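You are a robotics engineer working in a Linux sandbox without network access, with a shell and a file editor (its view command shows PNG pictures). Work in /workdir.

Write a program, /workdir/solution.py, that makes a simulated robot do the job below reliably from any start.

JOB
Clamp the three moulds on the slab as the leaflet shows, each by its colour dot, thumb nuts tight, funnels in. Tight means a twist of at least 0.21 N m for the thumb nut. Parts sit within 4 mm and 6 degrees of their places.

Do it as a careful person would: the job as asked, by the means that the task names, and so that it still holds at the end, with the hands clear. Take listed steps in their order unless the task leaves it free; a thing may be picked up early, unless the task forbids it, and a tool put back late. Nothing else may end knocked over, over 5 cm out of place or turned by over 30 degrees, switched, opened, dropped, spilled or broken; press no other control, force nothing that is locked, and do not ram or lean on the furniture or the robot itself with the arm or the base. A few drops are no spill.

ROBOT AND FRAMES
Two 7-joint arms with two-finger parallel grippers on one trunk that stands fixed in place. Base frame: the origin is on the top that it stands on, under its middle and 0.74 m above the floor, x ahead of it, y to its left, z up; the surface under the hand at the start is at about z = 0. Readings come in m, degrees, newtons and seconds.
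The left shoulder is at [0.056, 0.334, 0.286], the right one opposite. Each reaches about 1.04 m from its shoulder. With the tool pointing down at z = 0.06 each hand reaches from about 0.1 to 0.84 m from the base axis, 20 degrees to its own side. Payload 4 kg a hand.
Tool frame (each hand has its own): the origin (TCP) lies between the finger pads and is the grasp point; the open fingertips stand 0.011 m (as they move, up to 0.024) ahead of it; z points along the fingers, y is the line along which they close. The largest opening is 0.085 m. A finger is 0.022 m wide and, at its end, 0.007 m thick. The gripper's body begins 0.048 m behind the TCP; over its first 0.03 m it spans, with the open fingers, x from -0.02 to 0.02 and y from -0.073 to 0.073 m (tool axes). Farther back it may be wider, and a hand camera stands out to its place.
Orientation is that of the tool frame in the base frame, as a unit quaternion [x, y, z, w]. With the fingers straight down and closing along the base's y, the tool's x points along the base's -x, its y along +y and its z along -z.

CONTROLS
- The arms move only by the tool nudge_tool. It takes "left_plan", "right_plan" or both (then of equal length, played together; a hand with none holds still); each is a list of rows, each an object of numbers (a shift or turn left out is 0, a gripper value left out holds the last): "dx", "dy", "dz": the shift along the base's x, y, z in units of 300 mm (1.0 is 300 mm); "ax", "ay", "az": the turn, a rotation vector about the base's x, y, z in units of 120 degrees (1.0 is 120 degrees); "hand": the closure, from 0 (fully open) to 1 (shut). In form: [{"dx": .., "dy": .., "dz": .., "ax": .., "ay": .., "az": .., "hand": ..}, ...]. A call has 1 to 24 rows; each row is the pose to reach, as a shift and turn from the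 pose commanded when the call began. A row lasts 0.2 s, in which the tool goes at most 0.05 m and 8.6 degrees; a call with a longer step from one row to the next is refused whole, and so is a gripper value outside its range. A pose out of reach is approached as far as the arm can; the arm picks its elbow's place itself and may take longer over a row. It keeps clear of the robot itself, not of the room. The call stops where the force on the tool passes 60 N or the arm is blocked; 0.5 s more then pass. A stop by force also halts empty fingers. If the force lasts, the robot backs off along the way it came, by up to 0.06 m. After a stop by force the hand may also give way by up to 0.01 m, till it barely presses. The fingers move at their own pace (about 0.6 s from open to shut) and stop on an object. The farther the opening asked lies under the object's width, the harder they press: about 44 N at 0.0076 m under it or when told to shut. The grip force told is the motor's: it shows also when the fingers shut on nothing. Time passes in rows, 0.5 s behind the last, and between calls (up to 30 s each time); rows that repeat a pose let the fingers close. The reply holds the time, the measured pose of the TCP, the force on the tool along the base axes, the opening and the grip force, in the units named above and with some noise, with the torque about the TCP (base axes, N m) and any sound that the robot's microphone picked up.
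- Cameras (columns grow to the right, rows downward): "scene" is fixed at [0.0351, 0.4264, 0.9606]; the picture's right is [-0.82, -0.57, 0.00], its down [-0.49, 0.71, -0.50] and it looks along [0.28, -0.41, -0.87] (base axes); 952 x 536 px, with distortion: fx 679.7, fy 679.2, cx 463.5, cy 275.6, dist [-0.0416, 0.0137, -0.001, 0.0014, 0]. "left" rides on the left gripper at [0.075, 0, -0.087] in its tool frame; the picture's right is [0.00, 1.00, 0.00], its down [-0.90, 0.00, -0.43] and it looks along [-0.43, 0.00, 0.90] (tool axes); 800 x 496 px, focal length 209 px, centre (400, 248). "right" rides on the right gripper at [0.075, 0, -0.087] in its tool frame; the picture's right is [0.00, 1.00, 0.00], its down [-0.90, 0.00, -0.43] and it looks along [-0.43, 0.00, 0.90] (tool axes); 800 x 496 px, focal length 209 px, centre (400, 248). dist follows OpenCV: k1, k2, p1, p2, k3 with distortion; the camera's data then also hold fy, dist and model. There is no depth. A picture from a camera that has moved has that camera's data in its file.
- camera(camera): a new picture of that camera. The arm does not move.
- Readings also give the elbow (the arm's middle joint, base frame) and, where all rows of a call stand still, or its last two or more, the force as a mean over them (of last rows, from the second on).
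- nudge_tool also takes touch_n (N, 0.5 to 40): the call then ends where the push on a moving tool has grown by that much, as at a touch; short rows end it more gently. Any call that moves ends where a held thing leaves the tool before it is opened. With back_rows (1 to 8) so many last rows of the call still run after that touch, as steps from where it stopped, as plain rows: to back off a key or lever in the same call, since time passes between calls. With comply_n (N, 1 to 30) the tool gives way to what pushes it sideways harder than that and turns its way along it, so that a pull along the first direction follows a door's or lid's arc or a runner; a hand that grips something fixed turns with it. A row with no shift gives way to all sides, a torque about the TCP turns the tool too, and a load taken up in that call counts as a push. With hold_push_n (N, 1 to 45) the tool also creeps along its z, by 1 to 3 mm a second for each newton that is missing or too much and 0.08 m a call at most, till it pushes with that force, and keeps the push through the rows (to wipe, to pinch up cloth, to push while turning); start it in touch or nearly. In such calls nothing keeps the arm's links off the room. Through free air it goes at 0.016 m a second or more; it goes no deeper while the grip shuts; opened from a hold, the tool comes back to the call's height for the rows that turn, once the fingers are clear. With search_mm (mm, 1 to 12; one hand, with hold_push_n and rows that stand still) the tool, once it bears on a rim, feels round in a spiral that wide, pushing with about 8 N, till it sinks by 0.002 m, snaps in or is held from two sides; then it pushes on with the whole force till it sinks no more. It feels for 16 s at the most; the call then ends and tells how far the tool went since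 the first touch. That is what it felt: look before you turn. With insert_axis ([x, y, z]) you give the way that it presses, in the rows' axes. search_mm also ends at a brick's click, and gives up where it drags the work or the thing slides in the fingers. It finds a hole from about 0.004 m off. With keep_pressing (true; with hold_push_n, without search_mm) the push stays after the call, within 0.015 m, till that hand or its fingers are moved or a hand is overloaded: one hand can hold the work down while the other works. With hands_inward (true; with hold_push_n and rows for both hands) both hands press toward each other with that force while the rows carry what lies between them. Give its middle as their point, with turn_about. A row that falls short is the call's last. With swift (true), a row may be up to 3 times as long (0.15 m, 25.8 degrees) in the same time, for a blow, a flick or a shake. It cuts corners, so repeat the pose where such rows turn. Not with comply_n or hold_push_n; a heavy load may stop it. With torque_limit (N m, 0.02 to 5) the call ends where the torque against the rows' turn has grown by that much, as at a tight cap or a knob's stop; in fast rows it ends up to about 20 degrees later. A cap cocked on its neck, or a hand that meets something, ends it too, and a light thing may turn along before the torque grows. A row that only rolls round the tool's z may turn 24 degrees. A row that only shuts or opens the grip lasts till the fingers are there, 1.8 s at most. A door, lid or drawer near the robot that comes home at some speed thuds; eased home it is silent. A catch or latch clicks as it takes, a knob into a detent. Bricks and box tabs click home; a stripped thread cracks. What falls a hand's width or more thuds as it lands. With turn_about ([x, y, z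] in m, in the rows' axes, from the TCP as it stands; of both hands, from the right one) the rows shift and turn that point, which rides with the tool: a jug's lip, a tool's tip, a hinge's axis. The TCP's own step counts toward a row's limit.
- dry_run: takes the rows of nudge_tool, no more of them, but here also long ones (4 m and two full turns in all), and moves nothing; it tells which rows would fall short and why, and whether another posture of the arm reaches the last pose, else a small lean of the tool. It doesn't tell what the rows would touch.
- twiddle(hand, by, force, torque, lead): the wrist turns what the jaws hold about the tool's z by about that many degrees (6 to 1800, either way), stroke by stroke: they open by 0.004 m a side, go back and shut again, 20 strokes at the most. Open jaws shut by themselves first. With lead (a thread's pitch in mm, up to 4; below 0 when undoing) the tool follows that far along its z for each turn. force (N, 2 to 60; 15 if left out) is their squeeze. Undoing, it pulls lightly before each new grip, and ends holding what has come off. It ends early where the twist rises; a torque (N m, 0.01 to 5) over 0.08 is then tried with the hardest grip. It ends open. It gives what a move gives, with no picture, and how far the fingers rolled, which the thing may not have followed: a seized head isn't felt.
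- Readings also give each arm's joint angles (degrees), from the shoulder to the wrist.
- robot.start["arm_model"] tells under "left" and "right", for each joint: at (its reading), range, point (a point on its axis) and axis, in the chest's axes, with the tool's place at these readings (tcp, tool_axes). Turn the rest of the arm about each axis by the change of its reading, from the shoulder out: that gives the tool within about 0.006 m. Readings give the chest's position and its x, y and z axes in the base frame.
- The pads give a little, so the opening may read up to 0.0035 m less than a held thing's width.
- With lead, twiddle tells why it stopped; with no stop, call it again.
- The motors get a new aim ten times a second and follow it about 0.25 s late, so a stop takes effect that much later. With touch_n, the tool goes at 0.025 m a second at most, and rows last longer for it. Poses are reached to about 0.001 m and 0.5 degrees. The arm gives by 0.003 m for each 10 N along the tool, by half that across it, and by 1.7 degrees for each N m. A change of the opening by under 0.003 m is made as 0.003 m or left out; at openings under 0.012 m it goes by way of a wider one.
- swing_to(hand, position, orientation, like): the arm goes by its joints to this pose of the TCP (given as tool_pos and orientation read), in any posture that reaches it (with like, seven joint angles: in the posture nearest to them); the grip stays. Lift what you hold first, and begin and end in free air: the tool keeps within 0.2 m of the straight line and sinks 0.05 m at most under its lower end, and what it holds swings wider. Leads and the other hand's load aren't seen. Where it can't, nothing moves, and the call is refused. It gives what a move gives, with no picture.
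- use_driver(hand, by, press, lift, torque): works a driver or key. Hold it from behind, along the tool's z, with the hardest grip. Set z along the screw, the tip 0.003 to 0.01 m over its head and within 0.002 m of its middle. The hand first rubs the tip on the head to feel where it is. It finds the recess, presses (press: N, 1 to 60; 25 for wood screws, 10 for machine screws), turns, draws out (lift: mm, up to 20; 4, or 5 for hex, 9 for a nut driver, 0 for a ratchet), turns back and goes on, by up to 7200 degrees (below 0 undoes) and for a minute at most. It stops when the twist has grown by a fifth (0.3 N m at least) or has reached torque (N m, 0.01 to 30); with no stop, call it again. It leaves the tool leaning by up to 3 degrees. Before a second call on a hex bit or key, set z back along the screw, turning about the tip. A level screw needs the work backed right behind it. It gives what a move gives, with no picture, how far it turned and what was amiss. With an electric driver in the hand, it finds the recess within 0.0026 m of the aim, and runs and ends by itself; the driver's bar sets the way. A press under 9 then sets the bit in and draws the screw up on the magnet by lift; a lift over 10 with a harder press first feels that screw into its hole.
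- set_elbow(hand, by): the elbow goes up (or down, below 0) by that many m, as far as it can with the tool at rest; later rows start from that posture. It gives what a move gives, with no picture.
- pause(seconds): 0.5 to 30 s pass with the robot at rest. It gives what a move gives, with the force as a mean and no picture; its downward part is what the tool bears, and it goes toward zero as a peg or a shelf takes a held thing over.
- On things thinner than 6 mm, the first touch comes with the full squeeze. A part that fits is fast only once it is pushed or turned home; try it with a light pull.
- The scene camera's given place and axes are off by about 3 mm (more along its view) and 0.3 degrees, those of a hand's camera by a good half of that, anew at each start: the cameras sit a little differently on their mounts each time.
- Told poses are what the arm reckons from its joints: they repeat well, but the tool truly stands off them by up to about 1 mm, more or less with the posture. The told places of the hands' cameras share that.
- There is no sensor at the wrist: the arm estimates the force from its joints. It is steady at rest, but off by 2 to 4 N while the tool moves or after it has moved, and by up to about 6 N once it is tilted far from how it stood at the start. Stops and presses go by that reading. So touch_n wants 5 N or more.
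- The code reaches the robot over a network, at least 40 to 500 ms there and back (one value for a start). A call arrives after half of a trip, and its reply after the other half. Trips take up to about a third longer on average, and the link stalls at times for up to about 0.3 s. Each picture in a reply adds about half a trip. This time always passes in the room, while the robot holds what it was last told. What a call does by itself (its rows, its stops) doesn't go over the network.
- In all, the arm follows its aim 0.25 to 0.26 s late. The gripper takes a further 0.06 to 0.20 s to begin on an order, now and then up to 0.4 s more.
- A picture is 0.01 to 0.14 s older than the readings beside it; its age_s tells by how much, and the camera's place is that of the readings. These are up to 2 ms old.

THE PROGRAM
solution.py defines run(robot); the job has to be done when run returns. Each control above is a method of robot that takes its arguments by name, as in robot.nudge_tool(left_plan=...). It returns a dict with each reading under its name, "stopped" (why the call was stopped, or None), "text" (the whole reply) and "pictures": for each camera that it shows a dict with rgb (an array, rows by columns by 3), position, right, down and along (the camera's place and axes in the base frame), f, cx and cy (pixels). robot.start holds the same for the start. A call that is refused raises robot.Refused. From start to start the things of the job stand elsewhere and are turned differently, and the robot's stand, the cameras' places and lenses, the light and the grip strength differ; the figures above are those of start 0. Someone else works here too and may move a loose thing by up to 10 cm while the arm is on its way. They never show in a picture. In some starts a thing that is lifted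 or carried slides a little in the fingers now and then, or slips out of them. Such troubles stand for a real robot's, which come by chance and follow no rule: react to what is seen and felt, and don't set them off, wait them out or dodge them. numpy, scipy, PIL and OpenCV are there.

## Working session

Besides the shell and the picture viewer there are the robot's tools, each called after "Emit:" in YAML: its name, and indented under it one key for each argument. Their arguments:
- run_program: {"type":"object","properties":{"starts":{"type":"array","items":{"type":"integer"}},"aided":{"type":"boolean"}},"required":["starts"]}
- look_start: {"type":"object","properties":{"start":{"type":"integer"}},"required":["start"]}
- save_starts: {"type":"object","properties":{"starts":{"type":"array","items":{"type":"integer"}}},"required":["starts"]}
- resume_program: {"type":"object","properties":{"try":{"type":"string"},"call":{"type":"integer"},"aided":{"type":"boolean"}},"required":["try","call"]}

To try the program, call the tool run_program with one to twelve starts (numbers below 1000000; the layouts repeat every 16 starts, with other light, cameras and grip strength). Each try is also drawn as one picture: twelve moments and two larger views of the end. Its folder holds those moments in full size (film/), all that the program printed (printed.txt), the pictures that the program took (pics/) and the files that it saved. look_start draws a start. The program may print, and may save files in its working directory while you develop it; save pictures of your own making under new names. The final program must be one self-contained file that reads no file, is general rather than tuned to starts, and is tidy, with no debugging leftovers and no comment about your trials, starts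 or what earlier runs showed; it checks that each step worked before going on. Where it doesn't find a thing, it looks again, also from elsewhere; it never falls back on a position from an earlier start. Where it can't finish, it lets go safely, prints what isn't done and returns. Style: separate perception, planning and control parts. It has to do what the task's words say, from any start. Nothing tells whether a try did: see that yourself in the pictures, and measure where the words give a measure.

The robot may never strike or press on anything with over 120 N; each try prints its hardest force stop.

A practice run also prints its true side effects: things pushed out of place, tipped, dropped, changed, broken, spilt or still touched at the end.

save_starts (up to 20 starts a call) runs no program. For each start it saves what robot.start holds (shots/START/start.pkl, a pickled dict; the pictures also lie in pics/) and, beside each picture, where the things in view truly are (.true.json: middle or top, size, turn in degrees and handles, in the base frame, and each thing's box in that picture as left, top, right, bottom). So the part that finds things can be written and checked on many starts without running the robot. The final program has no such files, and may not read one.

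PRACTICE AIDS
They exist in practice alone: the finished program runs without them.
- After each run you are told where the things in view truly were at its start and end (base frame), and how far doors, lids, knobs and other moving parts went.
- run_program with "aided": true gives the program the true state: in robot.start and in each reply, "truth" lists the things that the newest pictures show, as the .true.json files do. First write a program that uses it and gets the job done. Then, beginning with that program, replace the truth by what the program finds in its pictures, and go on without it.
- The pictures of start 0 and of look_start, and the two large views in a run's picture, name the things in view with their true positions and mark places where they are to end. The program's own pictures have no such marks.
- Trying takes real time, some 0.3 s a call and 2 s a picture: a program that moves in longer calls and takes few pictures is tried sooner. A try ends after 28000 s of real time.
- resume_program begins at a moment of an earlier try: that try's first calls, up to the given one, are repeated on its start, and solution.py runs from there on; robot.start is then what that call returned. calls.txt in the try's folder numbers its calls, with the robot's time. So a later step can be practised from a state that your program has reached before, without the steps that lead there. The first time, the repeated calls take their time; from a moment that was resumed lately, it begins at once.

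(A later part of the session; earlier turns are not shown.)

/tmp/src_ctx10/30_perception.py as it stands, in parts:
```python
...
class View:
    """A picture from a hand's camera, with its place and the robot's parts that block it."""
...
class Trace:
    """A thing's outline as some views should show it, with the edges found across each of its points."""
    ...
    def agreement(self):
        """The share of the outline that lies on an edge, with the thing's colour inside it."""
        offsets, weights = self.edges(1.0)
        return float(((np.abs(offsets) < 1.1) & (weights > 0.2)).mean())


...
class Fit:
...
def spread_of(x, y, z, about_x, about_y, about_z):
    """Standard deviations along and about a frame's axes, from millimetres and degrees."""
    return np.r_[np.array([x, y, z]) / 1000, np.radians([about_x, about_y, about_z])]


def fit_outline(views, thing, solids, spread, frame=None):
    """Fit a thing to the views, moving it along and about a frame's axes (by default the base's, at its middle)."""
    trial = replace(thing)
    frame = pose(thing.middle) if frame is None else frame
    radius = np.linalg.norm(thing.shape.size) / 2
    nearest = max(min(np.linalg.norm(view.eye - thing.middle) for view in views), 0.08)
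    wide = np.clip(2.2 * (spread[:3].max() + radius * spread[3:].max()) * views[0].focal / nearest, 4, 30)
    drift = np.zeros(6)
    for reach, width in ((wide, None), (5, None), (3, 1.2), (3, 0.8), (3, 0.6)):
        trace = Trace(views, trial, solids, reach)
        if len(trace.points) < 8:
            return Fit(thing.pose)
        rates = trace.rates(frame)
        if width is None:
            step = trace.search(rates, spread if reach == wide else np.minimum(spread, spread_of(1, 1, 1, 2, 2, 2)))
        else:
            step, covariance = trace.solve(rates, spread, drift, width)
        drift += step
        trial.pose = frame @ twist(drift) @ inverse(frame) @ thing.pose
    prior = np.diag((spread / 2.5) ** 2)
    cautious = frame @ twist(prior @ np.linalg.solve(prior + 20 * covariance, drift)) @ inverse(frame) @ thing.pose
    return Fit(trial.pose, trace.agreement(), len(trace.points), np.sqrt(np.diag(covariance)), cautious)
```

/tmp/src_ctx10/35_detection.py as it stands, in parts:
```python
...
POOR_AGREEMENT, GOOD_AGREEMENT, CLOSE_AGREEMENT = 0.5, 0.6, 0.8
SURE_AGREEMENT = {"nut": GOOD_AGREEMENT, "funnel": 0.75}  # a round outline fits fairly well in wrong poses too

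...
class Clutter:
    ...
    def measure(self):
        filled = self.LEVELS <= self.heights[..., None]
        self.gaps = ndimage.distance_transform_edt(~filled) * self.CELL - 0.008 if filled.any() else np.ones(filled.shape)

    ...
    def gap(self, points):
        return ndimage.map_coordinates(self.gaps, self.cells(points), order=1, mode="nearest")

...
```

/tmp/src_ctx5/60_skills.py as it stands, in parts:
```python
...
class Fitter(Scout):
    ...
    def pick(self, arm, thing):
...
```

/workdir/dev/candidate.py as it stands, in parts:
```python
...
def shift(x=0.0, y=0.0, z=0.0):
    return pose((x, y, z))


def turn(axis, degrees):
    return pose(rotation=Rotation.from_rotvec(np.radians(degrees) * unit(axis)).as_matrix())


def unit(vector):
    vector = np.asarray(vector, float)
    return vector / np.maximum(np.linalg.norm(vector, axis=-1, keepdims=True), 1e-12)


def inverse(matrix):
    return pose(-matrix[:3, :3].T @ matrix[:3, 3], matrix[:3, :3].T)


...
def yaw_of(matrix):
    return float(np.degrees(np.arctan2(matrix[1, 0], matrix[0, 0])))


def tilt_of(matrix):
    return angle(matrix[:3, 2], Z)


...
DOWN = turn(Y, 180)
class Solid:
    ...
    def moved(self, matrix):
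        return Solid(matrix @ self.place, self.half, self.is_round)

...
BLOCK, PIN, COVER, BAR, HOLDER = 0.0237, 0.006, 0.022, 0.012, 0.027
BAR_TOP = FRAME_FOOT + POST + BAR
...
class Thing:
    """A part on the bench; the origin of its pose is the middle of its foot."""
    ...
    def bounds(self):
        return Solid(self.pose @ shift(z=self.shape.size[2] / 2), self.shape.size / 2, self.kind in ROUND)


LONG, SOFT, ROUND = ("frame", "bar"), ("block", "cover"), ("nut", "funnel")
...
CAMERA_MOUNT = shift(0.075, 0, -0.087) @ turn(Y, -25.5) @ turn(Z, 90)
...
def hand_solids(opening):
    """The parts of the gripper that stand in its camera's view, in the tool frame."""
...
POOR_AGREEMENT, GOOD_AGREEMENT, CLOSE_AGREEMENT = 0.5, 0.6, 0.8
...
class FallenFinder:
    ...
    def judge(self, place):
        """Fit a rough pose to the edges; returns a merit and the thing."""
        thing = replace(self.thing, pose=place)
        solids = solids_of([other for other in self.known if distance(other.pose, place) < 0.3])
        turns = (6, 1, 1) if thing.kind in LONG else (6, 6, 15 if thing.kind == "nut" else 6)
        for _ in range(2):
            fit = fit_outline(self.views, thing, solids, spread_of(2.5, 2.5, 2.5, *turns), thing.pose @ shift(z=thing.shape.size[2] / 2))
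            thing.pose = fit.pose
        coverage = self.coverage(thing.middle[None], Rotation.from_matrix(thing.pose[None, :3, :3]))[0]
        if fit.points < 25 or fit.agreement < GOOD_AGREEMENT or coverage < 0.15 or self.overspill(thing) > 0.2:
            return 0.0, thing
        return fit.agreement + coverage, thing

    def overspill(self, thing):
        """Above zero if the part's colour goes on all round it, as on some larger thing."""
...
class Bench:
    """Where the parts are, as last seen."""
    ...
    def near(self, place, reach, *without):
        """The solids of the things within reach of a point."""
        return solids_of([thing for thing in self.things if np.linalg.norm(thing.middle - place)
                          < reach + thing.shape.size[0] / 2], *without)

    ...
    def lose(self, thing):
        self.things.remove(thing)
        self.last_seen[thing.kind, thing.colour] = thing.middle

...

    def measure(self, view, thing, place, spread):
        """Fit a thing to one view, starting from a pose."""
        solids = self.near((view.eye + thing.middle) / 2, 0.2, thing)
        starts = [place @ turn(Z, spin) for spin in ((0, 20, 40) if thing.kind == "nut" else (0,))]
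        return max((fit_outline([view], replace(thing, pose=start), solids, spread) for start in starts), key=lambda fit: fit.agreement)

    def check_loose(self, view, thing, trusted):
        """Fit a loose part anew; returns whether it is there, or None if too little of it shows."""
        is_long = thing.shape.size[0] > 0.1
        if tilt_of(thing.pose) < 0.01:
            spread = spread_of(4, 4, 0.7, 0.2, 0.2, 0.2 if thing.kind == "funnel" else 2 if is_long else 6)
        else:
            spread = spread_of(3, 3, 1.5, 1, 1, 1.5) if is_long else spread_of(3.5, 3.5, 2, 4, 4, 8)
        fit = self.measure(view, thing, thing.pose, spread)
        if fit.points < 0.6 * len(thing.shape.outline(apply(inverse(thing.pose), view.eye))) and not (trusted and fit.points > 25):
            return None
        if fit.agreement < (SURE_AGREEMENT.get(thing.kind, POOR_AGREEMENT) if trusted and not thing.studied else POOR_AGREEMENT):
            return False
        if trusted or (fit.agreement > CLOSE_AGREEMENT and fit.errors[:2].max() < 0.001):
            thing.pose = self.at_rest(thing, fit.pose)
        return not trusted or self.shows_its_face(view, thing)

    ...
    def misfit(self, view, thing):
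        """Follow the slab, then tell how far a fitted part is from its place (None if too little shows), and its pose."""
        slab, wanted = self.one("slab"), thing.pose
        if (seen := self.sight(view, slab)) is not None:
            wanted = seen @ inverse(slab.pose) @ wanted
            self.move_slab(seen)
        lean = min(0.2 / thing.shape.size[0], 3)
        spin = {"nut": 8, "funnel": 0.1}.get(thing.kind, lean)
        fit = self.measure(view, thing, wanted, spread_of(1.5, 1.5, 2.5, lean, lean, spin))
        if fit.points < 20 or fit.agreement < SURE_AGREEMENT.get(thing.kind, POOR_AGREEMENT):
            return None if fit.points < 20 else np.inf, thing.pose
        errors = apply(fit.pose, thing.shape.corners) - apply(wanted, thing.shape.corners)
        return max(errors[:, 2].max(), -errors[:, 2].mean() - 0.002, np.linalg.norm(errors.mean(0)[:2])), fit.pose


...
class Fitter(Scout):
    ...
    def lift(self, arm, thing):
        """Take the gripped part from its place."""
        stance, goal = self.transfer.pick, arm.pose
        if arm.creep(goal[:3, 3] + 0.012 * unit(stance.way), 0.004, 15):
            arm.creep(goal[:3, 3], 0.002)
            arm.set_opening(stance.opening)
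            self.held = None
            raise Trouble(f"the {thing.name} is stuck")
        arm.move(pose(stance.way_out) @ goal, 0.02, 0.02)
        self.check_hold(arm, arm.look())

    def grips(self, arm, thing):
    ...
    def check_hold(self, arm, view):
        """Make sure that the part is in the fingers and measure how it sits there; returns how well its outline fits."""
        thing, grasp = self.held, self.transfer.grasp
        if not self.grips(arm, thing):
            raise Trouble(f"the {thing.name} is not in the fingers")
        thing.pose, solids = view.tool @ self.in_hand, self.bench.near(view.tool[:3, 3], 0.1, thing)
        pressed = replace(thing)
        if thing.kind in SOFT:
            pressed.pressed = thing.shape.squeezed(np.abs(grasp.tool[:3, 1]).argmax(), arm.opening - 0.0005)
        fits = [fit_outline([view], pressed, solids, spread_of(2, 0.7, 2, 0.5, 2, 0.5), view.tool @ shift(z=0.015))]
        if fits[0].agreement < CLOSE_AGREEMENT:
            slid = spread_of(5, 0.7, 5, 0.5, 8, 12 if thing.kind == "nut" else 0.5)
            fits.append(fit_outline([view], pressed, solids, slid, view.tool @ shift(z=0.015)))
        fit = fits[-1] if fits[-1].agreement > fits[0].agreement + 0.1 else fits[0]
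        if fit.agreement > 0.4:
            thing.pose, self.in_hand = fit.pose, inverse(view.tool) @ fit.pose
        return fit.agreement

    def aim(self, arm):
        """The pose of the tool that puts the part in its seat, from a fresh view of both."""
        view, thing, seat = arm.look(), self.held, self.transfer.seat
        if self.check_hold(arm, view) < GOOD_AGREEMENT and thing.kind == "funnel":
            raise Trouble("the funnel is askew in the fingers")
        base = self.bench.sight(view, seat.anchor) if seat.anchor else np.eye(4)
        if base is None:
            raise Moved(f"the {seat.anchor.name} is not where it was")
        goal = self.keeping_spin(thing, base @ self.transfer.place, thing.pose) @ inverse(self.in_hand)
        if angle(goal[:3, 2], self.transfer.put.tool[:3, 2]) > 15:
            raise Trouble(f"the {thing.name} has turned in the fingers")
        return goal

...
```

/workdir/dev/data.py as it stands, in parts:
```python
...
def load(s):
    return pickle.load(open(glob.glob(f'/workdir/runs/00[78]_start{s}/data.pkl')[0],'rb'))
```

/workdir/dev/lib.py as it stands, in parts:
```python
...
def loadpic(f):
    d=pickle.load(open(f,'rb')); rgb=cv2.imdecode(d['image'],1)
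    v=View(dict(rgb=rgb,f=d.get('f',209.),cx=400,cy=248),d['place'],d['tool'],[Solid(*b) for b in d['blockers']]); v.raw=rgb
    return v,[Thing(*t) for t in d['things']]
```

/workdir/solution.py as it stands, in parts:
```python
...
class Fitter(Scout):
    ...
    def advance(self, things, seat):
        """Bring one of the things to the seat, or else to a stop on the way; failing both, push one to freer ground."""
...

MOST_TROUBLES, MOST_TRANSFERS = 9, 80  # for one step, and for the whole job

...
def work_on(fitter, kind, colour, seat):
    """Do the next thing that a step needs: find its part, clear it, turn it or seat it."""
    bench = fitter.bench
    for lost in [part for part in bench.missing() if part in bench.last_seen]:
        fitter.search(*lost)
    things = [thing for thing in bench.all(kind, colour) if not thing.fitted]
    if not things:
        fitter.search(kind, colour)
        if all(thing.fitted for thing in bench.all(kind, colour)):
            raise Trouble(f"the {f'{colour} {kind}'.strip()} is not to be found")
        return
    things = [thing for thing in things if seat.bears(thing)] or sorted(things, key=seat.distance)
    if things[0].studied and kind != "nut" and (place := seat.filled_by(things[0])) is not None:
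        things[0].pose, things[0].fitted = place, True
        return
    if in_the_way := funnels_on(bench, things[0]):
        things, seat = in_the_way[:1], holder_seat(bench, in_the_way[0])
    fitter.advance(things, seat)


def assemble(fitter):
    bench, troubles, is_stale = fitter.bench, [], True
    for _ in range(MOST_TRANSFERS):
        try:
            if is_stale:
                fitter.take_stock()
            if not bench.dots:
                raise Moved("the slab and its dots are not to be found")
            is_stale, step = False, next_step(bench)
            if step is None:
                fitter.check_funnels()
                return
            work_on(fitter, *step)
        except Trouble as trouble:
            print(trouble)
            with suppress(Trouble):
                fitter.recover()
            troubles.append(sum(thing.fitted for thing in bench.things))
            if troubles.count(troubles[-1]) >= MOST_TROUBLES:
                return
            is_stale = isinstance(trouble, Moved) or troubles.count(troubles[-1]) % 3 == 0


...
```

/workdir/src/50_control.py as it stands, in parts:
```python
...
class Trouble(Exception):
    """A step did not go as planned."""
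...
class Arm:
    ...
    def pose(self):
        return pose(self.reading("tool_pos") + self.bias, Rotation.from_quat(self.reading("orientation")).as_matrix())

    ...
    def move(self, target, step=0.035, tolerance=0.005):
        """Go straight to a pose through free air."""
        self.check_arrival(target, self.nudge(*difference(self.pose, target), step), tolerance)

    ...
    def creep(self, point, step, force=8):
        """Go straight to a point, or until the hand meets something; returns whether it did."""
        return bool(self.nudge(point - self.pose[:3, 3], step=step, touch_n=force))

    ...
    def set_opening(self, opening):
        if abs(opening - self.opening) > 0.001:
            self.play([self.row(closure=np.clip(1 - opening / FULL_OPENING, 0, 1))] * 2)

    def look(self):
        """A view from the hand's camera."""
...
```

```bash
cd /workdir; cp -r src /tmp/w/src_036; sed -n 204,215p src/30_perception.py; python3 - <<'E'
p='/workdir/src/30_perception.py'
s=open(p).read()
old='''    return Fit(trial.pose, trace.agreement(), len(trace.points), np.sqrt(np.diag(covariance)), cautious)

'''
new=old+'''
def slid_along(view, thing, solids, fit):
    """A long part's edges and holes repeat: a clearly better fit than the given one elsewhere along its length, or None."""
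    if thing.kind not in LONG or fit.agreement > 1 - CLEAR_GAIN:
        return None
    trials = [replace(thing, pose=fit.pose @ shift(sense * x)) for x in np.arange(0.012, 0.2, 0.002) for sense in (1, -1)]
    traces = [Trace([view], trial, solids, 2) for trial in trials]
    best = np.argmax([trace.agreement() if len(trace.points) > 0.4 * fit.points + 25 else 0 for trace in traces])
    slid = fit_outline([view], trials[best], solids, spread_of(1.5, 1.5, 0.7, 0.3, 0.3, 0.5))
    return slid if slid.agreement > max(fit.agreement + CLEAR_GAIN, 0.9) else None

'''
assert s.count(old)==1
s=s.replace(old,new)
open(p,'w').write(s)
p='/workdir/src/35_detection.py'
s=open(p).read()
old='''SURE_AGREEMENT = {'''
s=s.replace(old,'CLEAR_GAIN = 0.05  # in agreement, for one pose to be taken over another\n'+old,1)
open(p,'w').write(s)
E
cat > /tmp/w/t34.py <<'E'
import sys; sys.path.insert(0,'/workdir/dev')
exec(open('/workdir/dev/lib.py').read())
import json
R='/workdir/runs/036_start300034/pics/'
def mk(n,gap):
    j=json.load(open(R+n+'.json')); j['rgb']=cv2.imread(R+n+'.png')[:,:,::-1]
    place=pose(j['position'],Rotation.from_matrix(np.column_stack([j['right'],j['down'],j['along']])).as_matrix())
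    tool=place@inverse(CAMERA_MOUNT)
    return View(j,place,tool,[s.moved(tool) for s in hand_solids(gap)])
def scan(v,base,sp,xs=np.arange(-0.14,0.141,0.02),frame=None):
    for x in xs:
        t=Thing('bar',base@shift(x)); f=fit_outline([v],t,[],sp,frame); t0=time.time(); s=slid_along(v,t,[],f)
        print('  start %.0f fit x=%.1f agr %.2f n %d ->'%(x*1e3,(inverse(base)@f.pose)[0,3]*1e3,f.agreement,f.points), s and 'slid x=%.1f agr %.2f n %d'%((inverse(base)@s.pose)[0,3]*1e3,s.agreement,s.points),'%.2fs'%(time.time()-t0))
for n,gap,z in(('372_left',0.06,0),('375_left',0.06,0),('388_left',0.024,None),('390_left',0.024,None),('394_left',0.024,None),('404_left',0.05,BAR_TOP-BAR)):
    v=mk(n,gap); print(n,v.tool[:3,3].round(4),round(yaw_of(v.tool@DOWN),1))
    base=shift(*v.tool[:2,3],v.tool[2,3]-0.017 if z is None else z)@turn(Z,yaw_of(v.tool@DOWN))
    base=fit_outline([v],Thing('bar',base),[],spread_of(3,3,3,.5,.5,1)).pose
    scan(v,base,spread_of(4,4,1.5,0.3,0.3,1),np.arange(-0.18,0.181,0.03))
E
python3 /tmp/w/t34.py
```

```text
372_left [ 0.3697 -0.2802  0.1419] -1.2
  start -180 fit x=-182.0 agr 0.75 n 88 -> slid x=0.0 agr 1.00 n 200 0.21s
  start -150 fit x=-142.5 agr 0.48 n 118 -> slid x=0.0 agr 1.00 n 200 0.23s
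  start -120 fit x=-122.0 agr 0.75 n 126 -> slid x=0.0 agr 1.00 n 200 0.25s
  start -90 fit x=-82.5 agr 0.54 n 156 -> slid x=-0.0 agr 1.00 n 200 0.26s
  start -60 fit x=-62.0 agr 0.77 n 164 -> slid x=0.0 agr 1.00 n 200 0.27s
  start -30 fit x=-32.3 agr 0.52 n 200 -> slid x=0.0 agr 1.00 n 200 0.28s
  start 0 fit x=0.0 agr 1.00 n 200 -> None 0.00s
  start 30 fit x=28.1 agr 0.53 n 200 -> slid x=0.0 agr 1.00 n 200 0.27s
  start 60 fit x=60.0 agr 0.70 n 200 -> slid x=-0.0 agr 1.00 n 200 0.27s
  start 90 fit x=85.6 agr 0.45 n 208 -> slid x=0.0 agr 1.00 n 200 0.28s
  start 120 fit x=121.9 agr 0.61 n 183 -> slid x=0.0 agr 1.00 n 200 0.26s
  start 150 fit x=142.6 agr 0.44 n 168 -> slid x=0.0 agr 1.00 n 200 0.26s
  start 180 fit x=181.7 agr 0.55 n 147 -> slid x=0.0 agr 1.00 n 200 0.25s
375_left [ 0.3697 -0.2804  0.0655] -1.7
  start -180 fit x=-173.3 agr 0.74 n 80 -> slid x=-51.4 agr 1.00 n 154 0.19s
  start -150 fit x=-148.0 agr 0.57 n 88 -> slid x=-51.4 agr 1.00 n 154 0.20s
  start -120 fit x=-111.4 agr 0.88 n 118 -> slid x=-51.4 agr 1.00 n 154 0.22s
  start -90 fit x=-87.7 agr 0.58 n 126 -> slid x=-51.4 agr 1.00 n 154 0.23s
  start -60 fit x=-51.4 agr 1.00 n 154 -> None 0.00s
  start -30 fit x=-30.7 agr 0.53 n 162 -> slid x=-51.4 agr 1.00 n 154 0.25s
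  start 0 fit x=8.7 agr 0.74 n 175 -> slid x=-51.4 agr 1.00 n 154 0.24s
  start 30 fit x=31.4 agr 0.54 n 160 -> slid x=-51.4 agr 1.00 n 154 0.24s
  start 60 fit x=68.5 agr 0.64 n 149 -> slid x=-51.4 agr 1.00 n 154 0.24s
  start 90 fit x=86.5 agr 0.51 n 132 -> slid x=-51.4 agr 1.00 n 154 0.24s
  start 120 fit x=121.2 agr 0.47 n 120 -> slid x=-51.4 agr 1.00 n 154 0.23s
  start 150 fit x=148.9 agr 0.47 n 94 -> slid x=-51.4 agr 1.00 n 154 0.21s
  start 180 fit x=175.4 agr 0.34 n 86 -> None 0.20s
388_left [ 0.3802 -0.2811  0.1418] -1.4
  start -180 fit x=-179.0 agr 0.51 n 67 -> slid x=-103.2 agr 0.92 n 95 0.16s
  start -150 fit x=-153.8 agr 0.55 n 80 -> slid x=-42.8 agr 0.92 n 86 0.17s
  start -120 fit x=-117.3 agr 0.47 n 94 -> slid x=-103.2 agr 0.91 n 95 0.18s
  start -90 fit x=-93.9 agr 0.49 n 95 -> slid x=-42.9 agr 0.92 n 86 0.18s
  start -60 fit x=-52.4 agr 0.52 n 97 -> slid x=-103.2 agr 0.92 n 95 0.20s
  start -30 fit x=-33.9 agr 0.58 n 88 -> slid x=-103.2 agr 0.92 n 95 0.20s
  start 0 fit x=10.7 agr 0.60 n 99 -> None 0.20s
  start 30 fit x=26.1 agr 0.50 n 94 -> slid x=-42.8 agr 0.92 n 86 0.19s
  start 60 fit x=69.7 agr 0.44 n 81 -> slid x=-103.2 agr 0.91 n 95 0.18s
  start 90 fit x=87.3 agr 0.42 n 64 -> slid x=-103.2 agr 0.91 n 95 0.17s
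  start 120 fit x=115.2 agr 0.24 n 54 -> slid x=-42.9 agr 0.91 n 86 0.16s
  start 150 fit x=142.3 agr 0.70 n 23 -> slid x=-42.9 agr 0.91 n 86 0.15s
  start 180 fit x=174.2 agr 0.20 n 25 -> None 0.14s
390_left [ 0.2985 -0.0797  0.1545] 89.8
  start -180 fit x=-178.8 agr 0.49 n 67 -> slid x=-103.5 agr 0.97 n 95 0.16s
  start -150 fit x=-147.5 agr 0.56 n 77 -> slid x=-103.5 agr 0.96 n 95 0.18s
  start -120 fit x=-120.6 agr 0.59 n 86 -> slid x=-103.5 agr 0.96 n 95 0.18s
  start -90 fit x=-93.4 agr 0.61 n 95 -> slid x=-43.1 agr 0.92 n 86 0.19s
  start -60 fit x=-52.8 agr 0.49 n 99 -> slid x=-103.5 agr 0.97 n 95 0.20s
  start -30 fit x=-32.7 agr 0.59 n 86 -> slid x=-103.5 agr 0.96 n 95 0.20s
  start 0 fit x=-0.7 agr 0.48 n 95 -> slid x=-103.5 agr 0.96 n 95 0.20s
  start 30 fit x=30.2 agr 0.49 n 92 -> slid x=-103.5 agr 0.96 n 95 0.19s
  start 60 fit x=61.0 agr 0.35 n 80 -> slid x=-103.5 agr 0.96 n 95 0.18s
  start 90 fit x=87.4 agr 0.44 n 64 -> slid x=-103.5 agr 0.96 n 95 0.17s
  start 120 fit x=115.2 agr 0.22 n 54 -> slid x=-43.1 agr 0.91 n 86 0.16s
  start 150 fit x=141.6 agr 0.70 n 23 -> slid x=-43.1 agr 0.92 n 86 0.16s
  start 180 fit x=168.1 agr 0.39 n 31 -> None 0.15s
394_left [ 0.2985 -0.0983  0.1204] 90.3
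  start -180 fit x=-172.3 agr 0.76 n 76 -> slid x=-50.4 agr 0.98 n 86 0.16s
  start -150 fit x=-144.8 agr 0.61 n 77 -> slid x=-50.3 agr 0.98 n 86 0.18s
  start -120 fit x=-113.3 agr 0.79 n 97 -> slid x=-50.3 agr 0.95 n 86 0.18s
  start -90 fit x=-82.5 agr 0.56 n 94 -> slid x=-50.4 agr 0.98 n 86 0.19s
  start -60 fit x=-50.4 agr 0.98 n 86 -> None 0.00s
  start -30 fit x=-31.7 agr 0.62 n 86 -> slid x=-50.3 agr 0.97 n 86 0.20s
  start 0 fit x=10.2 agr 0.81 n 96 -> slid x=-50.3 agr 0.95 n 86 0.20s
  start 30 fit x=28.6 agr 0.56 n 90 -> slid x=-50.3 agr 0.98 n 86 0.19s
  start 60 fit x=70.1 agr 0.59 n 68 -> slid x=-50.4 agr 0.98 n 86 0.18s
  start 90 fit x=86.4 agr 0.45 n 62 -> slid x=-50.3 agr 0.98 n 86 0.17s
  start 120 fit x=126.6 agr 0.39 n 23 -> slid x=-50.3 agr 0.97 n 86 0.15s
  start 150 fit x=149.6 agr 0.43 n 23 -> None 0.15s
  start 180 fit x=181.0 agr 0.28 n 18 -> None 0.14s
404_left [ 0.2984 -0.1     0.1525] 89.8
  start -180 fit x=-178.2 agr 0.60 n 82 -> slid x=-102.2 agr 0.98 n 124 0.20s
  start -150 fit x=-157.8 agr 0.68 n 88 -> slid x=-102.2 agr 0.97 n 124 0.22s
  start -120 fit x=-122.0 agr 0.61 n 118 -> slid x=-102.2 agr 0.97 n 124 0.24s
  start -90 fit x=-102.2 agr 0.98 n 124 -> None 0.00s
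  start -60 fit x=-62.9 agr 0.53 n 154 -> slid x=-102.2 agr 0.96 n 124 0.28s
  start -30 fit x=-33.5 agr 0.60 n 166 -> slid x=-102.2 agr 0.98 n 124 0.30s
  start 0 fit x=0.1 agr 0.53 n 200 -> slid x=-102.2 agr 0.97 n 124 0.30s
  start 30 fit x=28.4 agr 0.45 n 186 -> slid x=-102.2 agr 0.96 n 124 0.27s
  start 60 fit x=58.3 agr 0.44 n 160 -> slid x=-102.2 agr 0.97 n 124 0.26s
  start 90 fit x=87.8 agr 0.45 n 156 -> slid x=-102.2 agr 0.98 n 124 0.31s
  start 120 fit x=118.2 agr 0.44 n 130 -> None 0.30s
  start 150 fit x=147.1 agr 0.38 n 120 -> None 0.25s
  start 180 fit x=178.9 agr 0.33 n 92 -> None 0.21s
```

```bash
cd /workdir; python3 - <<'E'
p='/workdir/src/30_perception.py'
s=open(p).read()
a=s.index('def slid_along'); b=s.index('\n\n',s.index('return slid if',a))
s=s[:a]+'''def slid_along(view, thing, solids, fit, gain=0.05):
    """A long part's edges and holes repeat: a fit elsewhere along its length that is better by a gain, or None."""
    if thing.kind not in LONG or fit.agreement + gain > 1:
        return None
    trials = [replace(thing, pose=fit.pose @ shift(x)) for x in np.arange(-0.2, 0.201, 0.002)]
    traces = [Trace([view], trial, solids, 2) for trial in trials]
    merits = np.array([trace.agreement() if len(trace.points) > 0.4 * fit.points + 25 else 0 for trace in traces])
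    peaks = [index for index in np.argsort(-merits) if merits[index] == merits[max(index - 5, 0):index + 6].max()]
    fits = [fit_outline([view], trials[index], solids, spread_of(1.5, 1.5, 1, 0.5, 0.5, 0.5)) for index in peaks[:4]]
    slid = max(fits, key=lambda other: other.agreement)
    is_elsewhere = np.linalg.norm((slid.pose - fit.pose)[:3, 3]) > 0.01
    return slid if is_elsewhere and slid.agreement > max(fit.agreement + gain, 0.88) else None'''+s[b:]
open(p,'w').write(s)
E
cp /tmp/w/src_036/35_detection.py src/35_detection.py
cat > /tmp/w/slid2.py <<'E'
import sys; sys.path.insert(0,'/workdir/dev')
exec(open('/workdir/dev/lib.py').read())
import os
k=int(sys.argv[1]); out=[]
for run_ in sorted(glob.glob('/workdir/runs/027_*')+glob.glob('/workdir/runs/021_*')+glob.glob('/workdir/runs/022_*')+glob.glob('/workdir/runs/023_*'))[k::2]:
    for jpg in sorted(glob.glob(run_+'/o*_*.jpg')):
        tag=jpg[:-4].split('_')[-1]
        if tag not in('pick','after','aim'): continue
        f=jpg[:jpg.rindex('_')]+'.pkl'
        d=pickle.load(open(f,'rb')); tcp=d['tool'][:3,3]
        things=[Thing(*t) for t in d['things']]
        if tag=='after':
            fitted=[t.kind for t in things if t.fitted]
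            kind='bar' if 'bar' in fitted and 'nut' not in fitted else 'frame' if 'frame' in fitted and 'block' not in fitted else None
            if not kind: continue
            i=[t.kind for t in things].index(kind)
        else:
            c=[t for t in things if not t.fitted and t.kind not in('slab','leaflet','holder')]
            if not c: continue
            t=min(c,key=lambda t:t.bounds().gap((tcp*[1,1,0]+t.middle*Z if tag=='pick' else tcp)[None])[0])
            if t.kind not in LONG: continue
            i=[q is t for q in things].index(True)
        v,things=loadpic(f); t=things[i]
        b=Bench(); b.things=things
        if tag=='aim':
            solids=b.near(tcp,0.1,t); fit=fit_outline([v],t,solids,spread_of(2,0.7,2,0.5,2,0.5),v.tool@shift(z=0.015))
        else:
            sp=spread_of(4,4,0.7,0.2,0.2,2) if tag=='pick' else spread_of(1.5,1.5,2.5,0.7,0.7,0.7)
            fit=b.measure(v,t,t.pose,sp); solids=b.near((v.eye+t.middle)/2,0.2,t)
        s=slid_along(v,t,solids,fit,0.02)
        out.append((tag,t.kind,fit.agreement,s and s.agreement))
        if s: print(f[14:],tag,t.kind,'tilt %.0f fit %.2f n %d slid %.2f n %d x %.0f'%(tilt_of(t.pose),fit.agreement,fit.points,s.agreement,s.points,(inverse(fit.pose)@s.pose)[0,3]*1e3),flush=True)
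for tag in('pick','aim','after'):
    for kind in LONG:
        a=np.array([o[2] for o in out if o[:2]==(tag,kind)]); print(tag,kind,len(a),np.percentile(a,[0,5,25,50]).round(2))
E
export OMP_NUM_THREADS=1 OPENBLAS_NUM_THREADS=1; (timeout 400 python3 /tmp/w/slid2.py 0 > /tmp/w/s0.txt 2>&1 & timeout 400 python3 /tmp/w/slid2.py 1 > /tmp/w/s1.txt 2>&1; wait); cat /tmp/w/s0.txt /tmp/w/s1.txt; python3 /tmp/w/t34.py | grep -A14 "388\|404"
```

```text
023_start275/o059.pkl aim bar tilt 0 fit 0.88 n 150 slid 0.91 n 112 x 60
pick frame 94 [0.68 0.79 0.9  0.93]
pick bar 133 [0.51 0.57 0.69 1.  ]
aim frame 92 [0.87 0.91 0.97 0.98]
aim bar 119 [0.88 0.95 0.97 0.99]
after frame 18 [0.83 0.83 0.88 0.96]
after bar 18 [0.96 0.97 0.99 0.99]
021_start227/o042.pkl aim bar tilt 0 fit 0.83 n 150 slid 0.91 n 110 x 60
027_start290/o071.pkl pick bar tilt 88 fit 0.98 n 86 slid 1.00 n 86 x 24
pick frame 109 [0.73 0.76 0.89 0.94]
pick bar 138 [0.51 0.59 0.68 0.99]
aim frame 102 [0.72 0.92 0.97 0.98]
aim bar 126 [0.83 0.96 0.97 0.99]
after frame 22 [0.79 0.84 0.89 0.95]
after bar 22 [0.97 0.98 0.99 0.99]
388_left [ 0.3802 -0.2811  0.1418] -1.4
  start -180 fit x=-179.0 agr 0.51 n 67 -> slid x=-103.2 agr 0.92 n 95 0.20s
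  start -150 fit x=-153.8 agr 0.55 n 80 -> slid x=-103.2 agr 0.92 n 95 0.20s
  start -120 fit x=-117.3 agr 0.47 n 94 -> slid x=-103.2 agr 0.92 n 95 0.22s
  start -90 fit x=-93.9 agr 0.49 n 95 -> None 0.23s
  start -60 fit x=-52.4 agr 0.52 n 97 -> slid x=-103.2 agr 0.94 n 95 0.24s
  start -30 fit x=-33.9 agr 0.58 n 88 -> slid x=-103.2 agr 0.92 n 95 0.24s
  start 0 fit x=10.7 agr 0.60 n 99 -> slid x=-103.2 agr 0.92 n 95 0.24s
  start 30 fit x=26.1 agr 0.50 n 94 -> slid x=-42.9 agr 0.92 n 86 0.24s
  start 60 fit x=69.7 agr 0.44 n 81 -> slid x=-103.2 agr 0.92 n 95 0.22s
  start 90 fit x=87.3 agr 0.42 n 64 -> slid x=-103.2 agr 0.92 n 95 0.21s
  start 120 fit x=115.2 agr 0.24 n 54 -> slid x=-42.9 agr 0.91 n 86 0.20s
  start 150 fit x=142.3 agr 0.70 n 23 -> slid x=-42.9 agr 0.91 n 86 0.20s
  start 180 fit x=174.2 agr 0.20 n 25 -> None 0.17s
390_left [ 0.2985 -0.0797  0.1545] 89.8
--
404_left [ 0.2984 -0.1     0.1525] 89.8
  start -180 fit x=-178.2 agr 0.60 n 82 -> slid x=-102.2 agr 0.98 n 124 0.24s
  start -150 fit x=-157.8 agr 0.68 n 88 -> slid x=-102.2 agr 0.98 n 124 0.26s
  start -120 fit x=-122.0 agr 0.61 n 118 -> slid x=-102.2 agr 0.97 n 124 0.28s
  start -90 fit x=-102.2 agr 0.98 n 124 -> None 0.00s
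  start -60 fit x=-62.9 agr 0.53 n 154 -> slid x=-102.2 agr 0.97 n 124 0.28s
  start -30 fit x=-33.5 agr 0.60 n 166 -> slid x=-102.2 agr 0.98 n 124 0.29s
  start 0 fit x=0.1 agr 0.53 n 200 -> slid x=-102.2 agr 0.96 n 124 0.31s
  start 30 fit x=28.4 agr 0.45 n 186 -> slid x=-102.2 agr 0.97 n 124 0.30s
  start 60 fit x=58.3 agr 0.44 n 160 -> slid x=-102.2 agr 0.97 n 124 0.31s
  start 90 fit x=87.8 agr 0.45 n 156 -> slid x=-102.2 agr 0.97 n 124 0.31s
  start 120 fit x=118.2 agr 0.44 n 130 -> None 0.30s
  start 150 fit x=147.1 agr 0.38 n 120 -> None 0.29s
  start 180 fit x=178.9 agr 0.33 n 92 -> None 0.24s
```

```bash
cd /workdir; python3 - <<'E'
def sub(p,pairs):
    s=open(p).read()
    for old,new in pairs:
        assert s.count(old)==1,(p,old,s.count(old))
        s=s.replace(old,new)
    open(p,'w').write(s)
sub('/workdir/src/38_bench.py',[
('''    def measure(self, view, thing, place, spread):
        """Fit a thing to one view, starting from a pose."""
''','''    def measure(self, view, thing, place, spread, may_have_slid=False):
        """Fit a thing to one view, starting from a pose."""
'''),
('''        return max((fit_outline([view], replace(thing, pose=start), solids, spread) for start in starts), key=lambda fit: fit.agreement)
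''','''        best = max((fit_outline([view], replace(thing, pose=start), solids, spread) for start in starts), key=lambda fit: fit.agreement)
        return (slid_along(view, thing, solids, best) or best) if may_have_slid else best
'''),
('''        fit = self.measure(view, thing, thing.pose, spread)
        if fit.points < 0.6''','''        fit = self.measure(view, thing, thing.pose, spread, may_have_slid=trusted)
        if fit.points < 0.6'''),
('''spread_of(1.5, 1.5, 2.5, lean, lean, spin))''','''spread_of(1.5, 1.5, 2.5, lean, lean, spin), may_have_slid=True)'''),
])
sub('/workdir/src/60_skills.py',[
('''        """Take the gripped part from its place."""
        stance, goal = self.transfer.pick, arm.pose
        if arm.creep(goal[:3, 3] + 0.012 * unit(stance.way), 0.004, 15):
            arm.creep(goal[:3, 3], 0.002)
            arm.set_opening(stance.opening)
            self.held = None
            raise Trouble(f"the {thing.name} is stuck")
        arm.move(pose(stance.way_out) @ goal, 0.02, 0.02)
        self.check_hold(arm, arm.look())
''','''        """Take the gripped part from its place, unless it is stuck or the fingers have it by another stretch than planned."""
        stance, goal = self.transfer.pick, arm.pose
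        raised = pose(0.012 * unit(stance.way)) @ goal
        if arm.creep(raised[:3, 3], 0.004, 15):
            self.put_back(arm, goal)
            raise Trouble(f"the {thing.name} is stuck")
        arm.move(pose(stance.way_out) @ goal, 0.02, 0.02)
        view = arm.look()
        if slid_along(view, thing, self.bench.near(view.tool[:3, 3], 0.1, thing), self.check_hold(arm, view), gain=0.1):
            arm.move(raised, 0.02, 0.02)
            self.put_back(arm, goal)
            self.bench.lose(thing)
            raise Trouble(f"the {thing.name} had moved along its length")

    def put_back(self, arm, goal):
        arm.creep(goal[:3, 3], 0.002)
        arm.set_opening(self.transfer.pick.opening)
        self.held = None
'''),
('''measure how it sits there; returns how well its outline fits."""''','''measure how it sits there; returns its outline's fit."""'''),
('''        return fit.agreement

    def aim''','''        return fit

    def aim'''),
('''if self.check_hold(arm, view) < GOOD_AGREEMENT''','''if self.check_hold(arm, view).agreement < GOOD_AGREEMENT'''),
])
E
grep -n "check_hold" src/*.py; grep -n "def creep" -A25 src/50_control.py; grep -n "def move" -A18 src/50_control.py; python3 dev/strip.py; python3 dev/lint.py solution.py | grep -v "unused local"; diff dev/candidate.py solution.py
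```

```text
src/60_skills.py:285:        if slid_along(view, thing, self.bench.near(view.tool[:3, 3], 0.1, thing), self.check_hold(arm, view), gain=0.1):
src/60_skills.py:309:    def check_hold(self, arm, view):
src/60_skills.py:331:        if self.check_hold(arm, view).agreement < GOOD_AGREEMENT and thing.kind == "funnel":
124:    def creep(self, point, step, force=8):
125-        """Go straight to a point, or until the hand meets something; returns whether it did."""
126-        return bool(self.nudge(point - self.pose[:3, 3], step=step, touch_n=force))
127-
128-    def lower(self, height, step):
129-        """Go straight down to a height, or until the hand meets something; returns whether it did."""
130-        return self.creep(np.r_[self.pose[:2, 3], height], step)
131-
132-    def feel_in(self):
133-        """Let the held part bear lightly on a rim and feel round; returns whether it went in."""
134-        height = self.pose[2, 3]
135-        reply = self.play([self.row()] * 2, hold_push_n=8, search_mm=3, insert_axis=[0, 0, -1])
136-        return "it sank" in (reply["stopped"] or "") or height - self.pose[2, 3] > 0.0015
137-
138-    def holds_fast(self):
139-        """Try what the fingers hold with two light pulls, the first of which may only take off a push."""
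140-        height = self.pose[2, 3]
141-        for _ in range(2):
142-            self.creep(self.pose[:3, 3] + 0.004 * Z, 0.001, 7)
143-        LOG("pull", round(1e3 * (self.pose[2, 3] - height), 1))
144-        return self.pose[2, 3] - height < 0.0025
145-
146-    def twiddle(self, degrees, torque):
147-        """Turn the nut between the jaws; returns whether its twist reached the torque, and how far it went down."""
148-        reply = self.link.call("twiddle", hand=self.side, by=degrees, force=15, torque=torque, lead=1000 * LEAD)
149-        LOG("twiddle", reply.get("fingers rolled"), self.opening, P6(self.pose))
85:    def move(self, target, step=0.035, tolerance=0.005):
86-        """Go straight to a pose through free air."""
87-        self.check_arrival(target, self.nudge(*difference(self.pose, target), step), tolerance)
88-
89-    def check_arrival(self, target, stopped, tolerance):
90-        if stopped:
91-            raise Moved(f"the {self.side} arm met something ({stopped})")
92-        offset, rotation = difference(self.pose, target)
93-        if np.linalg.norm(offset) > tolerance or np.linalg.norm(rotation) > 400 * tolerance:
94-            LOG("short by", D(offset, rotation), self.reading("joint angles"), self.link.readings["text"][:200])
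95-            raise Trouble(f"the {self.side} hand did not get there")
96-
97-    def swing(self, joints):
98-        """Go by the joints to a posture, in stages short enough to keep near the straight line."""
99-        start, end = self.joints, joints
100-        way = self.chain.forward(np.linspace(start, end, 21))[2][:, :3, 3]
101-        bow = np.linalg.norm(way - np.linspace(way[0], way[-1], 21), axis=1).max()
102-        if bow < 0.12 and way[:, 2].min() > min(way[0, 2], way[-1, 2]) - 0.025:
103-            target = self.chain.tool_at(end)
2707 lines; longest 140
never used: ['run']
self/arm/bench attrs not defined: ['CARRY_HEIGHT', 'CELL', 'LEVELS', 'STEP', 'TALLEST']
712a713,726
> def slid_along(view, thing, solids, fit, gain=0.05):
>     """A long part's edges and holes repeat: a fit elsewhere along its length that is better by a gain, or None."""
>     if thing.kind not in LONG or fit.agreement + gain > 1:
>         return None
>     trials = [replace(thing, pose=fit.pose @ shift(x)) for x in np.arange(-0.2, 0.201, 0.002)]
>     traces = [Trace([view], trial, solids, 2) for trial in trials]
>     merits = np.array([trace.agreement() if len(trace.points) > 0.4 * fit.points + 25 else 0 for trace in traces])
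>     peaks = [index for index in np.argsort(-merits) if merits[index] == merits[max(index - 5, 0):index + 6].max()]
>     fits = [fit_outline([view], trials[index], solids, spread_of(1.5, 1.5, 1, 0.5, 0.5, 0.5)) for index in peaks[:4]]
>     slid = max(fits, key=lambda other: other.agreement)
>     is_elsewhere = np.linalg.norm((slid.pose - fit.pose)[:3, 3]) > 0.01
>     return slid if is_elsewhere and slid.agreement > max(fit.agreement + gain, 0.88) else None
> 
> 
1311c1325
<     def measure(self, view, thing, place, spread):
---
>     def measure(self, view, thing, place, spread, may_have_slid=False):
1315c1329,1330
<         return max((fit_outline([view], replace(thing, pose=start), solids, spread) for start in starts), key=lambda fit: fit.agreement)
---
>         best = max((fit_outline([view], replace(thing, pose=start), solids, spread) for start in starts), key=lambda fit: fit.agreement)
>         return (slid_along(view, thing, solids, best) or best) if may_have_slid else best
1324c1339
<         fit = self.measure(view, thing, thing.pose, spread)
---
>         fit = self.measure(view, thing, thing.pose, spread, may_have_slid=trusted)
1378c1393
<         fit = self.measure(view, thing, wanted, spread_of(1.5, 1.5, 2.5, lean, lean, spin))
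---
>         fit = self.measure(view, thing, wanted, spread_of(1.5, 1.5, 2.5, lean, lean, spin), may_have_slid=True)
2403c2418
<         """Take the gripped part from its place."""
---
>         """Take the gripped part from its place, unless it is stuck or the fingers have it by another stretch than planned."""
2405,2408c2420,2422
<         if arm.creep(goal[:3, 3] + 0.012 * unit(stance.way), 0.004, 15):
<             arm.creep(goal[:3, 3], 0.002)
<             arm.set_opening(stance.opening)
<             self.held = None
---
>         raised = pose(0.012 * unit(stance.way)) @ goal
>         if arm.creep(raised[:3, 3], 0.004, 15):
>             self.put_back(arm, goal)
2411c2425,2435
<         self.check_hold(arm, arm.look())
---
>         view = arm.look()
>         if slid_along(view, thing, self.bench.near(view.tool[:3, 3], 0.1, thing), self.check_hold(arm, view), gain=0.1):
>             arm.move(raised, 0.02, 0.02)
>             self.put_back(arm, goal)
>             self.bench.lose(thing)
>             raise Trouble(f"the {thing.name} had moved along its length")
> 
>     def put_back(self, arm, goal):
>         arm.creep(goal[:3, 3], 0.002)
>         arm.set_opening(self.transfer.pick.opening)
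>         self.held = None
2427c2451
<         """Make sure that the part is in the fingers and measure how it sits there; returns how well its outline fits."""
---
>         """Make sure that the part is in the fingers and measure how it sits there; returns its outline's fit."""
2442c2466
<         return fit.agreement
---
>         return fit
2447c2471
<         if self.check_hold(arm, view) < GOOD_AGREEMENT and thing.kind == "funnel":
---
>         if self.check_hold(arm, view).agreement < GOOD_AGREEMENT and thing.kind == "funnel":
```

```bash
cd /workdir; cp solution.py dev/candidate2.py; sed -i 's/may_have_slid=trusted)/may_have_slid=False)/' solution.py; diff dev/candidate2.py solution.py
```

```text
1339c1339
<         fit = self.measure(view, thing, thing.pose, spread, may_have_slid=trusted)
---
>         fit = self.measure(view, thing, thing.pose, spread, may_have_slid=False)
```

Emit:
run_program:
  starts: [300034]

```text
start 300034: the program ran to its end; ended at 1408 s after 590 calls; force stops 0; side effects: none; picture: runs/037_start300034/film.png
truly, at the start (base frame, m): clamping slab middle [0.298, -0.081, 0.045], turned -90.0 degrees; pocket frame middle [0.209, 0.153, 0.023], turned -173.0 degrees; clamp bar middle [0.369, -0.281, 0.006], turned -1.0 degrees; pink mould block middle [0.417, 0.078, 0.015], turned 37.0 degrees; pink mould cover middle [0.212, 0.289, 0.011], turned -126.0 degrees; small funnel middle [0.256, -0.278, 0.034], turned 111.0 degrees; blue mould block middle [0.333, 0.292, 0.015], turned 44.0 degrees; blue mould cover middle [0.386, 0.432, 0.011], turned 84.0 degrees; small funnel middle [0.362, -0.279, 0.034], turned -92.0 degrees; yellow mould block middle [0.558, 0.206, 0.015], turned -42.0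 degrees; yellow mould cover middle [0.313, 0.476, 0.011], turned 90.0 degrees; small funnel middle [0.453, -0.398, 0.012], turned -53.0 degrees; thumb nut middle [0.276, -0.443, 0.009], turned -134.0 degrees; thumb nut middle [0.489, -0.498, 0.009], turned -31.0 degrees; leaflet middle [0.672, -0.171, 0.133], turned -89.0 degrees; funnel holder middle [0.366, -0.358, 0.014], turned -84.0 degrees
truly, at the end (base frame, m): clamping slab middle [0.297, -0.081, 0.045], turned -90.0 degrees; pocket frame middle [0.297, -0.081, 0.045], turned 90.0 degrees; clamp bar middle [0.297, -0.081, 0.074], turned 90.0 degrees; pink mould block middle [0.296, -0.021, 0.037], turned 90.0 degrees; pink mould cover middle [0.296, -0.022, 0.057], turned -90.0 degrees; small funnel middle [0.297, -0.021, 0.086], turned 140.0 degrees; blue mould block middle [0.296, -0.081, 0.037], turned 90.0 degrees; blue mould cover middle [0.296, -0.082, 0.057], turned 90.0 degrees; small funnel middle [0.297, -0.081, 0.086], turned -92.0 degrees; yellow mould block middle [0.297, -0.141, 0.037], turned -91.0 degrees; yellow mould cover middle [0.297, -0.141, 0.057], turned -90.0 degrees; small funnel middle [0.298, -0.141, 0.086], turned -49.0 degrees; thumb nut middle [0.298, 0.041, 0.088], turned 172.0 degrees; thumb nut middle [0.297, -0.203, 0.088], turned -94.0 degrees; funnel holder middle [0.366, -0.359, 0.014], turned -84.0 degrees; lid middle [0.66, -0.61, 0.1], turned -107.0 degrees
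a nut is tight with 0.33 N m
a nut is tight with 0.46 N m
The moulds are clamped and the funnels are in.
```

```bash
cd /workdir; python3 - <<'E'
s=open('dev/candidate2.py').read()
s=s.replace("may_have_slid=trusted)","may_have_slid=trusted and (thing.kind == 'frame' or DONE.get('bar', 0) > 1))")
s=s.replace('''    fitter.advance(things, seat)
''','''    if things[0].kind in LONG:
        DONE[things[0].kind] = DONE.get(things[0].kind, 0) + 1
        if DONE[things[0].kind] == 1:
            things[0].pose = things[0].pose @ shift(0.06)
            print("test: wrong belief for", things[0].kind)
    fitter.advance(things, seat)
''')
s=s.replace("MOST_TROUBLES, MOST_TRANSFERS =","DONE = {}\nMOST_TROUBLES, MOST_TRANSFERS =")
s=s.replace('''            if step is None:
''','''            if step and step[0] == "nut":
                return
            if step is None:
''')
open('solution.py','w').write(s)
E
diff dev/candidate2.py solution.py
```

```text
1339c1339
<         fit = self.measure(view, thing, thing.pose, spread, may_have_slid=trusted)
---
>         fit = self.measure(view, thing, thing.pose, spread, may_have_slid=trusted and (thing.kind == 'frame' or DONE.get('bar', 0) > 1))
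2606a2607
> DONE = {}
2669a2671,2675
>     if things[0].kind in LONG:
>         DONE[things[0].kind] = DONE.get(things[0].kind, 0) + 1
>         if DONE[things[0].kind] == 1:
>             things[0].pose = things[0].pose @ shift(0.06)
>             print("test: wrong belief for", things[0].kind)
2681a2688,2689
>             if step and step[0] == "nut":
>                 return
```

Emit:
run_program:
  starts: [300034,300051]

```text
start 300034: the program ran to its end; ended at 801 s after 412 calls; force stops 0; side effects: none; picture: runs/038_start300034/film.png
truly, at the start (base frame, m): clamping slab middle [0.298, -0.081, 0.045], turned -90.0 degrees; pocket frame middle [0.209, 0.153, 0.023], turned -173.0 degrees; clamp bar middle [0.369, -0.281, 0.006], turned -1.0 degrees; pink mould block middle [0.417, 0.078, 0.015], turned 37.0 degrees; pink mould cover middle [0.212, 0.289, 0.011], turned -126.0 degrees; small funnel middle [0.256, -0.278, 0.034], turned 111.0 degrees; blue mould block middle [0.333, 0.292, 0.015], turned 44.0 degrees; blue mould cover middle [0.386, 0.432, 0.011], turned 84.0 degrees; small funnel middle [0.362, -0.279, 0.034], turned -92.0 degrees; yellow mould block middle [0.558, 0.206, 0.015], turned -42.0 degrees; yellow mould cover middle [0.313, 0.476, 0.011], turned 90.0 degrees; small funnel middle [0.453, -0.398, 0.012], turned -53.0 degrees; thumb nut middle [0.276, -0.443, 0.009], turned -134.0 degrees; thumb nut middle [0.489, -0.498, 0.009], turned -31.0 degrees; leaflet middle [0.672, -0.171, 0.133], turned -89.0 degrees; funnel holder middle [0.366, -0.358, 0.014], turned -84.0 degrees
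truly, at the end (base frame, m): clamping slab middle [0.298, -0.081, 0.045], turned -90.0 degrees; pocket frame middle [0.298, -0.08, 0.045], turned 90.0 degrees; clamp bar middle [0.297, -0.081, 0.074], turned 90.0 degrees; pink mould block middle [0.297, -0.021, 0.037], turned 91.0 degrees; pink mould cover middle [0.297, -0.021, 0.057], turned -90.0 degrees; small funnel middle [0.302, -0.361, 0.033], turned 147.0 degrees; blue mould block middle [0.297, -0.08, 0.037], turned 89.0 degrees; blue mould cover middle [0.297, -0.08, 0.057], turned 90.0 degrees; small funnel middle [0.423, -0.352, 0.033], turned -115.0 degrees; yellow mould block middle [0.298, -0.141, 0.037], turned -91.0 degrees; yellow mould cover middle [0.298, -0.141, 0.057], turned -90.0 degrees; small funnel middle [0.453, -0.398, 0.012], turned -53.0 degrees; thumb nut middle [0.276, -0.443, 0.009], turned -134.0 degrees; thumb nut middle [0.489, -0.498, 0.009], turned -31.0 degrees; funnel holder middle [0.362, -0.357, 0.014], turned -86.0 degrees
test: wrong belief for frame
the frame is not where it was
test: wrong belief for bar
the bar had moved along its length
Not fitted: nut, nut, funnel, funnel, funnel

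start 300051: the program ran to its end; ended at 760 s after 375 calls; force stops 0; side effects: none; picture: runs/038_start300051/film.png
truly, at the start (base frame, m): clamping slab middle [0.215, 0.03, 0.045], turned -93.0 degrees; pocket frame middle [0.357, 0.068, 0.023], turned 90.0 degrees; clamp bar middle [0.205, -0.418, 0.006], turned -1.0 degrees; pink mould block middle [0.269, 0.295, 0.015], turned 55.0 degrees; pink mould cover middle [0.334, 0.414, 0.011], turned -137.0 degrees; small funnel middle [0.136, -0.195, 0.022], turned -33.0 degrees; blue mould block middle [0.002, 0.241, 0.015], turned -48.0 degrees; blue mould cover middle [0.026, 0.163, 0.011], turned -96.0 degrees; small funnel middle [0.274, -0.181, 0.022], turned -26.0 degrees; yellow mould block middle [0.159, 0.26, 0.015], turned -142.0 degrees; yellow mould cover middle [0.381, 0.53, 0.011], turned 135.0 degrees; small funnel middle [0.384, -0.201, 0.012], turned 16.0 degrees; thumb nut middle [-0.002, -0.215, 0.009], turned 158.0 degrees; thumb nut middle [0.177, -0.348, 0.009], turned 106.0 degrees; leaflet middle [0.566, -0.031, 0.133], turned -90.0 degrees; wood stain tin middle [0.58, 0.55, 0.059], turned -78.0 degrees
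truly, at the end (base frame, m): clamping slab middle [0.215, 0.03, 0.045], turned -93.0 degrees; pocket frame middle [0.215, 0.029, 0.045], turned 87.0 degrees; clamp bar middle [0.216, 0.03, 0.074], turned 87.0 degrees; pink mould block middle [0.219, 0.09, 0.037], turned 86.0 degrees; pink mould cover middle [0.219, 0.09, 0.057], turned 87.0 degrees; small funnel middle [0.136, -0.195, 0.022], turned -33.0 degrees; blue mould block middle [0.215, 0.03, 0.037], turned 86.0 degrees; blue mould cover middle [0.216, 0.03, 0.057], turned 87.0 degrees; small funnel middle [0.274, -0.181, 0.022], turned -26.0 degrees; yellow mould block middle [0.213, -0.031, 0.037], turned -94.0 degrees; yellow mould cover middle [0.213, -0.031, 0.057], turned 87.0 degrees; small funnel middle [0.384, -0.201, 0.012], turned 16.0 degrees; thumb nut middle [-0.002, -0.215, 0.009], turned 158.0 degrees; thumb nut middle [0.177, -0.348, 0.009], turned 106.0 degrees; lid middle [0.56, -0.51, 0.1], turned -107.0 degrees; wood stain tin middle [0.58, 0.55, 0.059], turned -78.0 degrees
test: wrong belief for frame
the frame is not where it was
the frame is not where it was
the frame is not where it was
test: wrong belief for bar
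the bar had moved along its length
Not fitted: nut, nut, funnel, funnel, funnel
```

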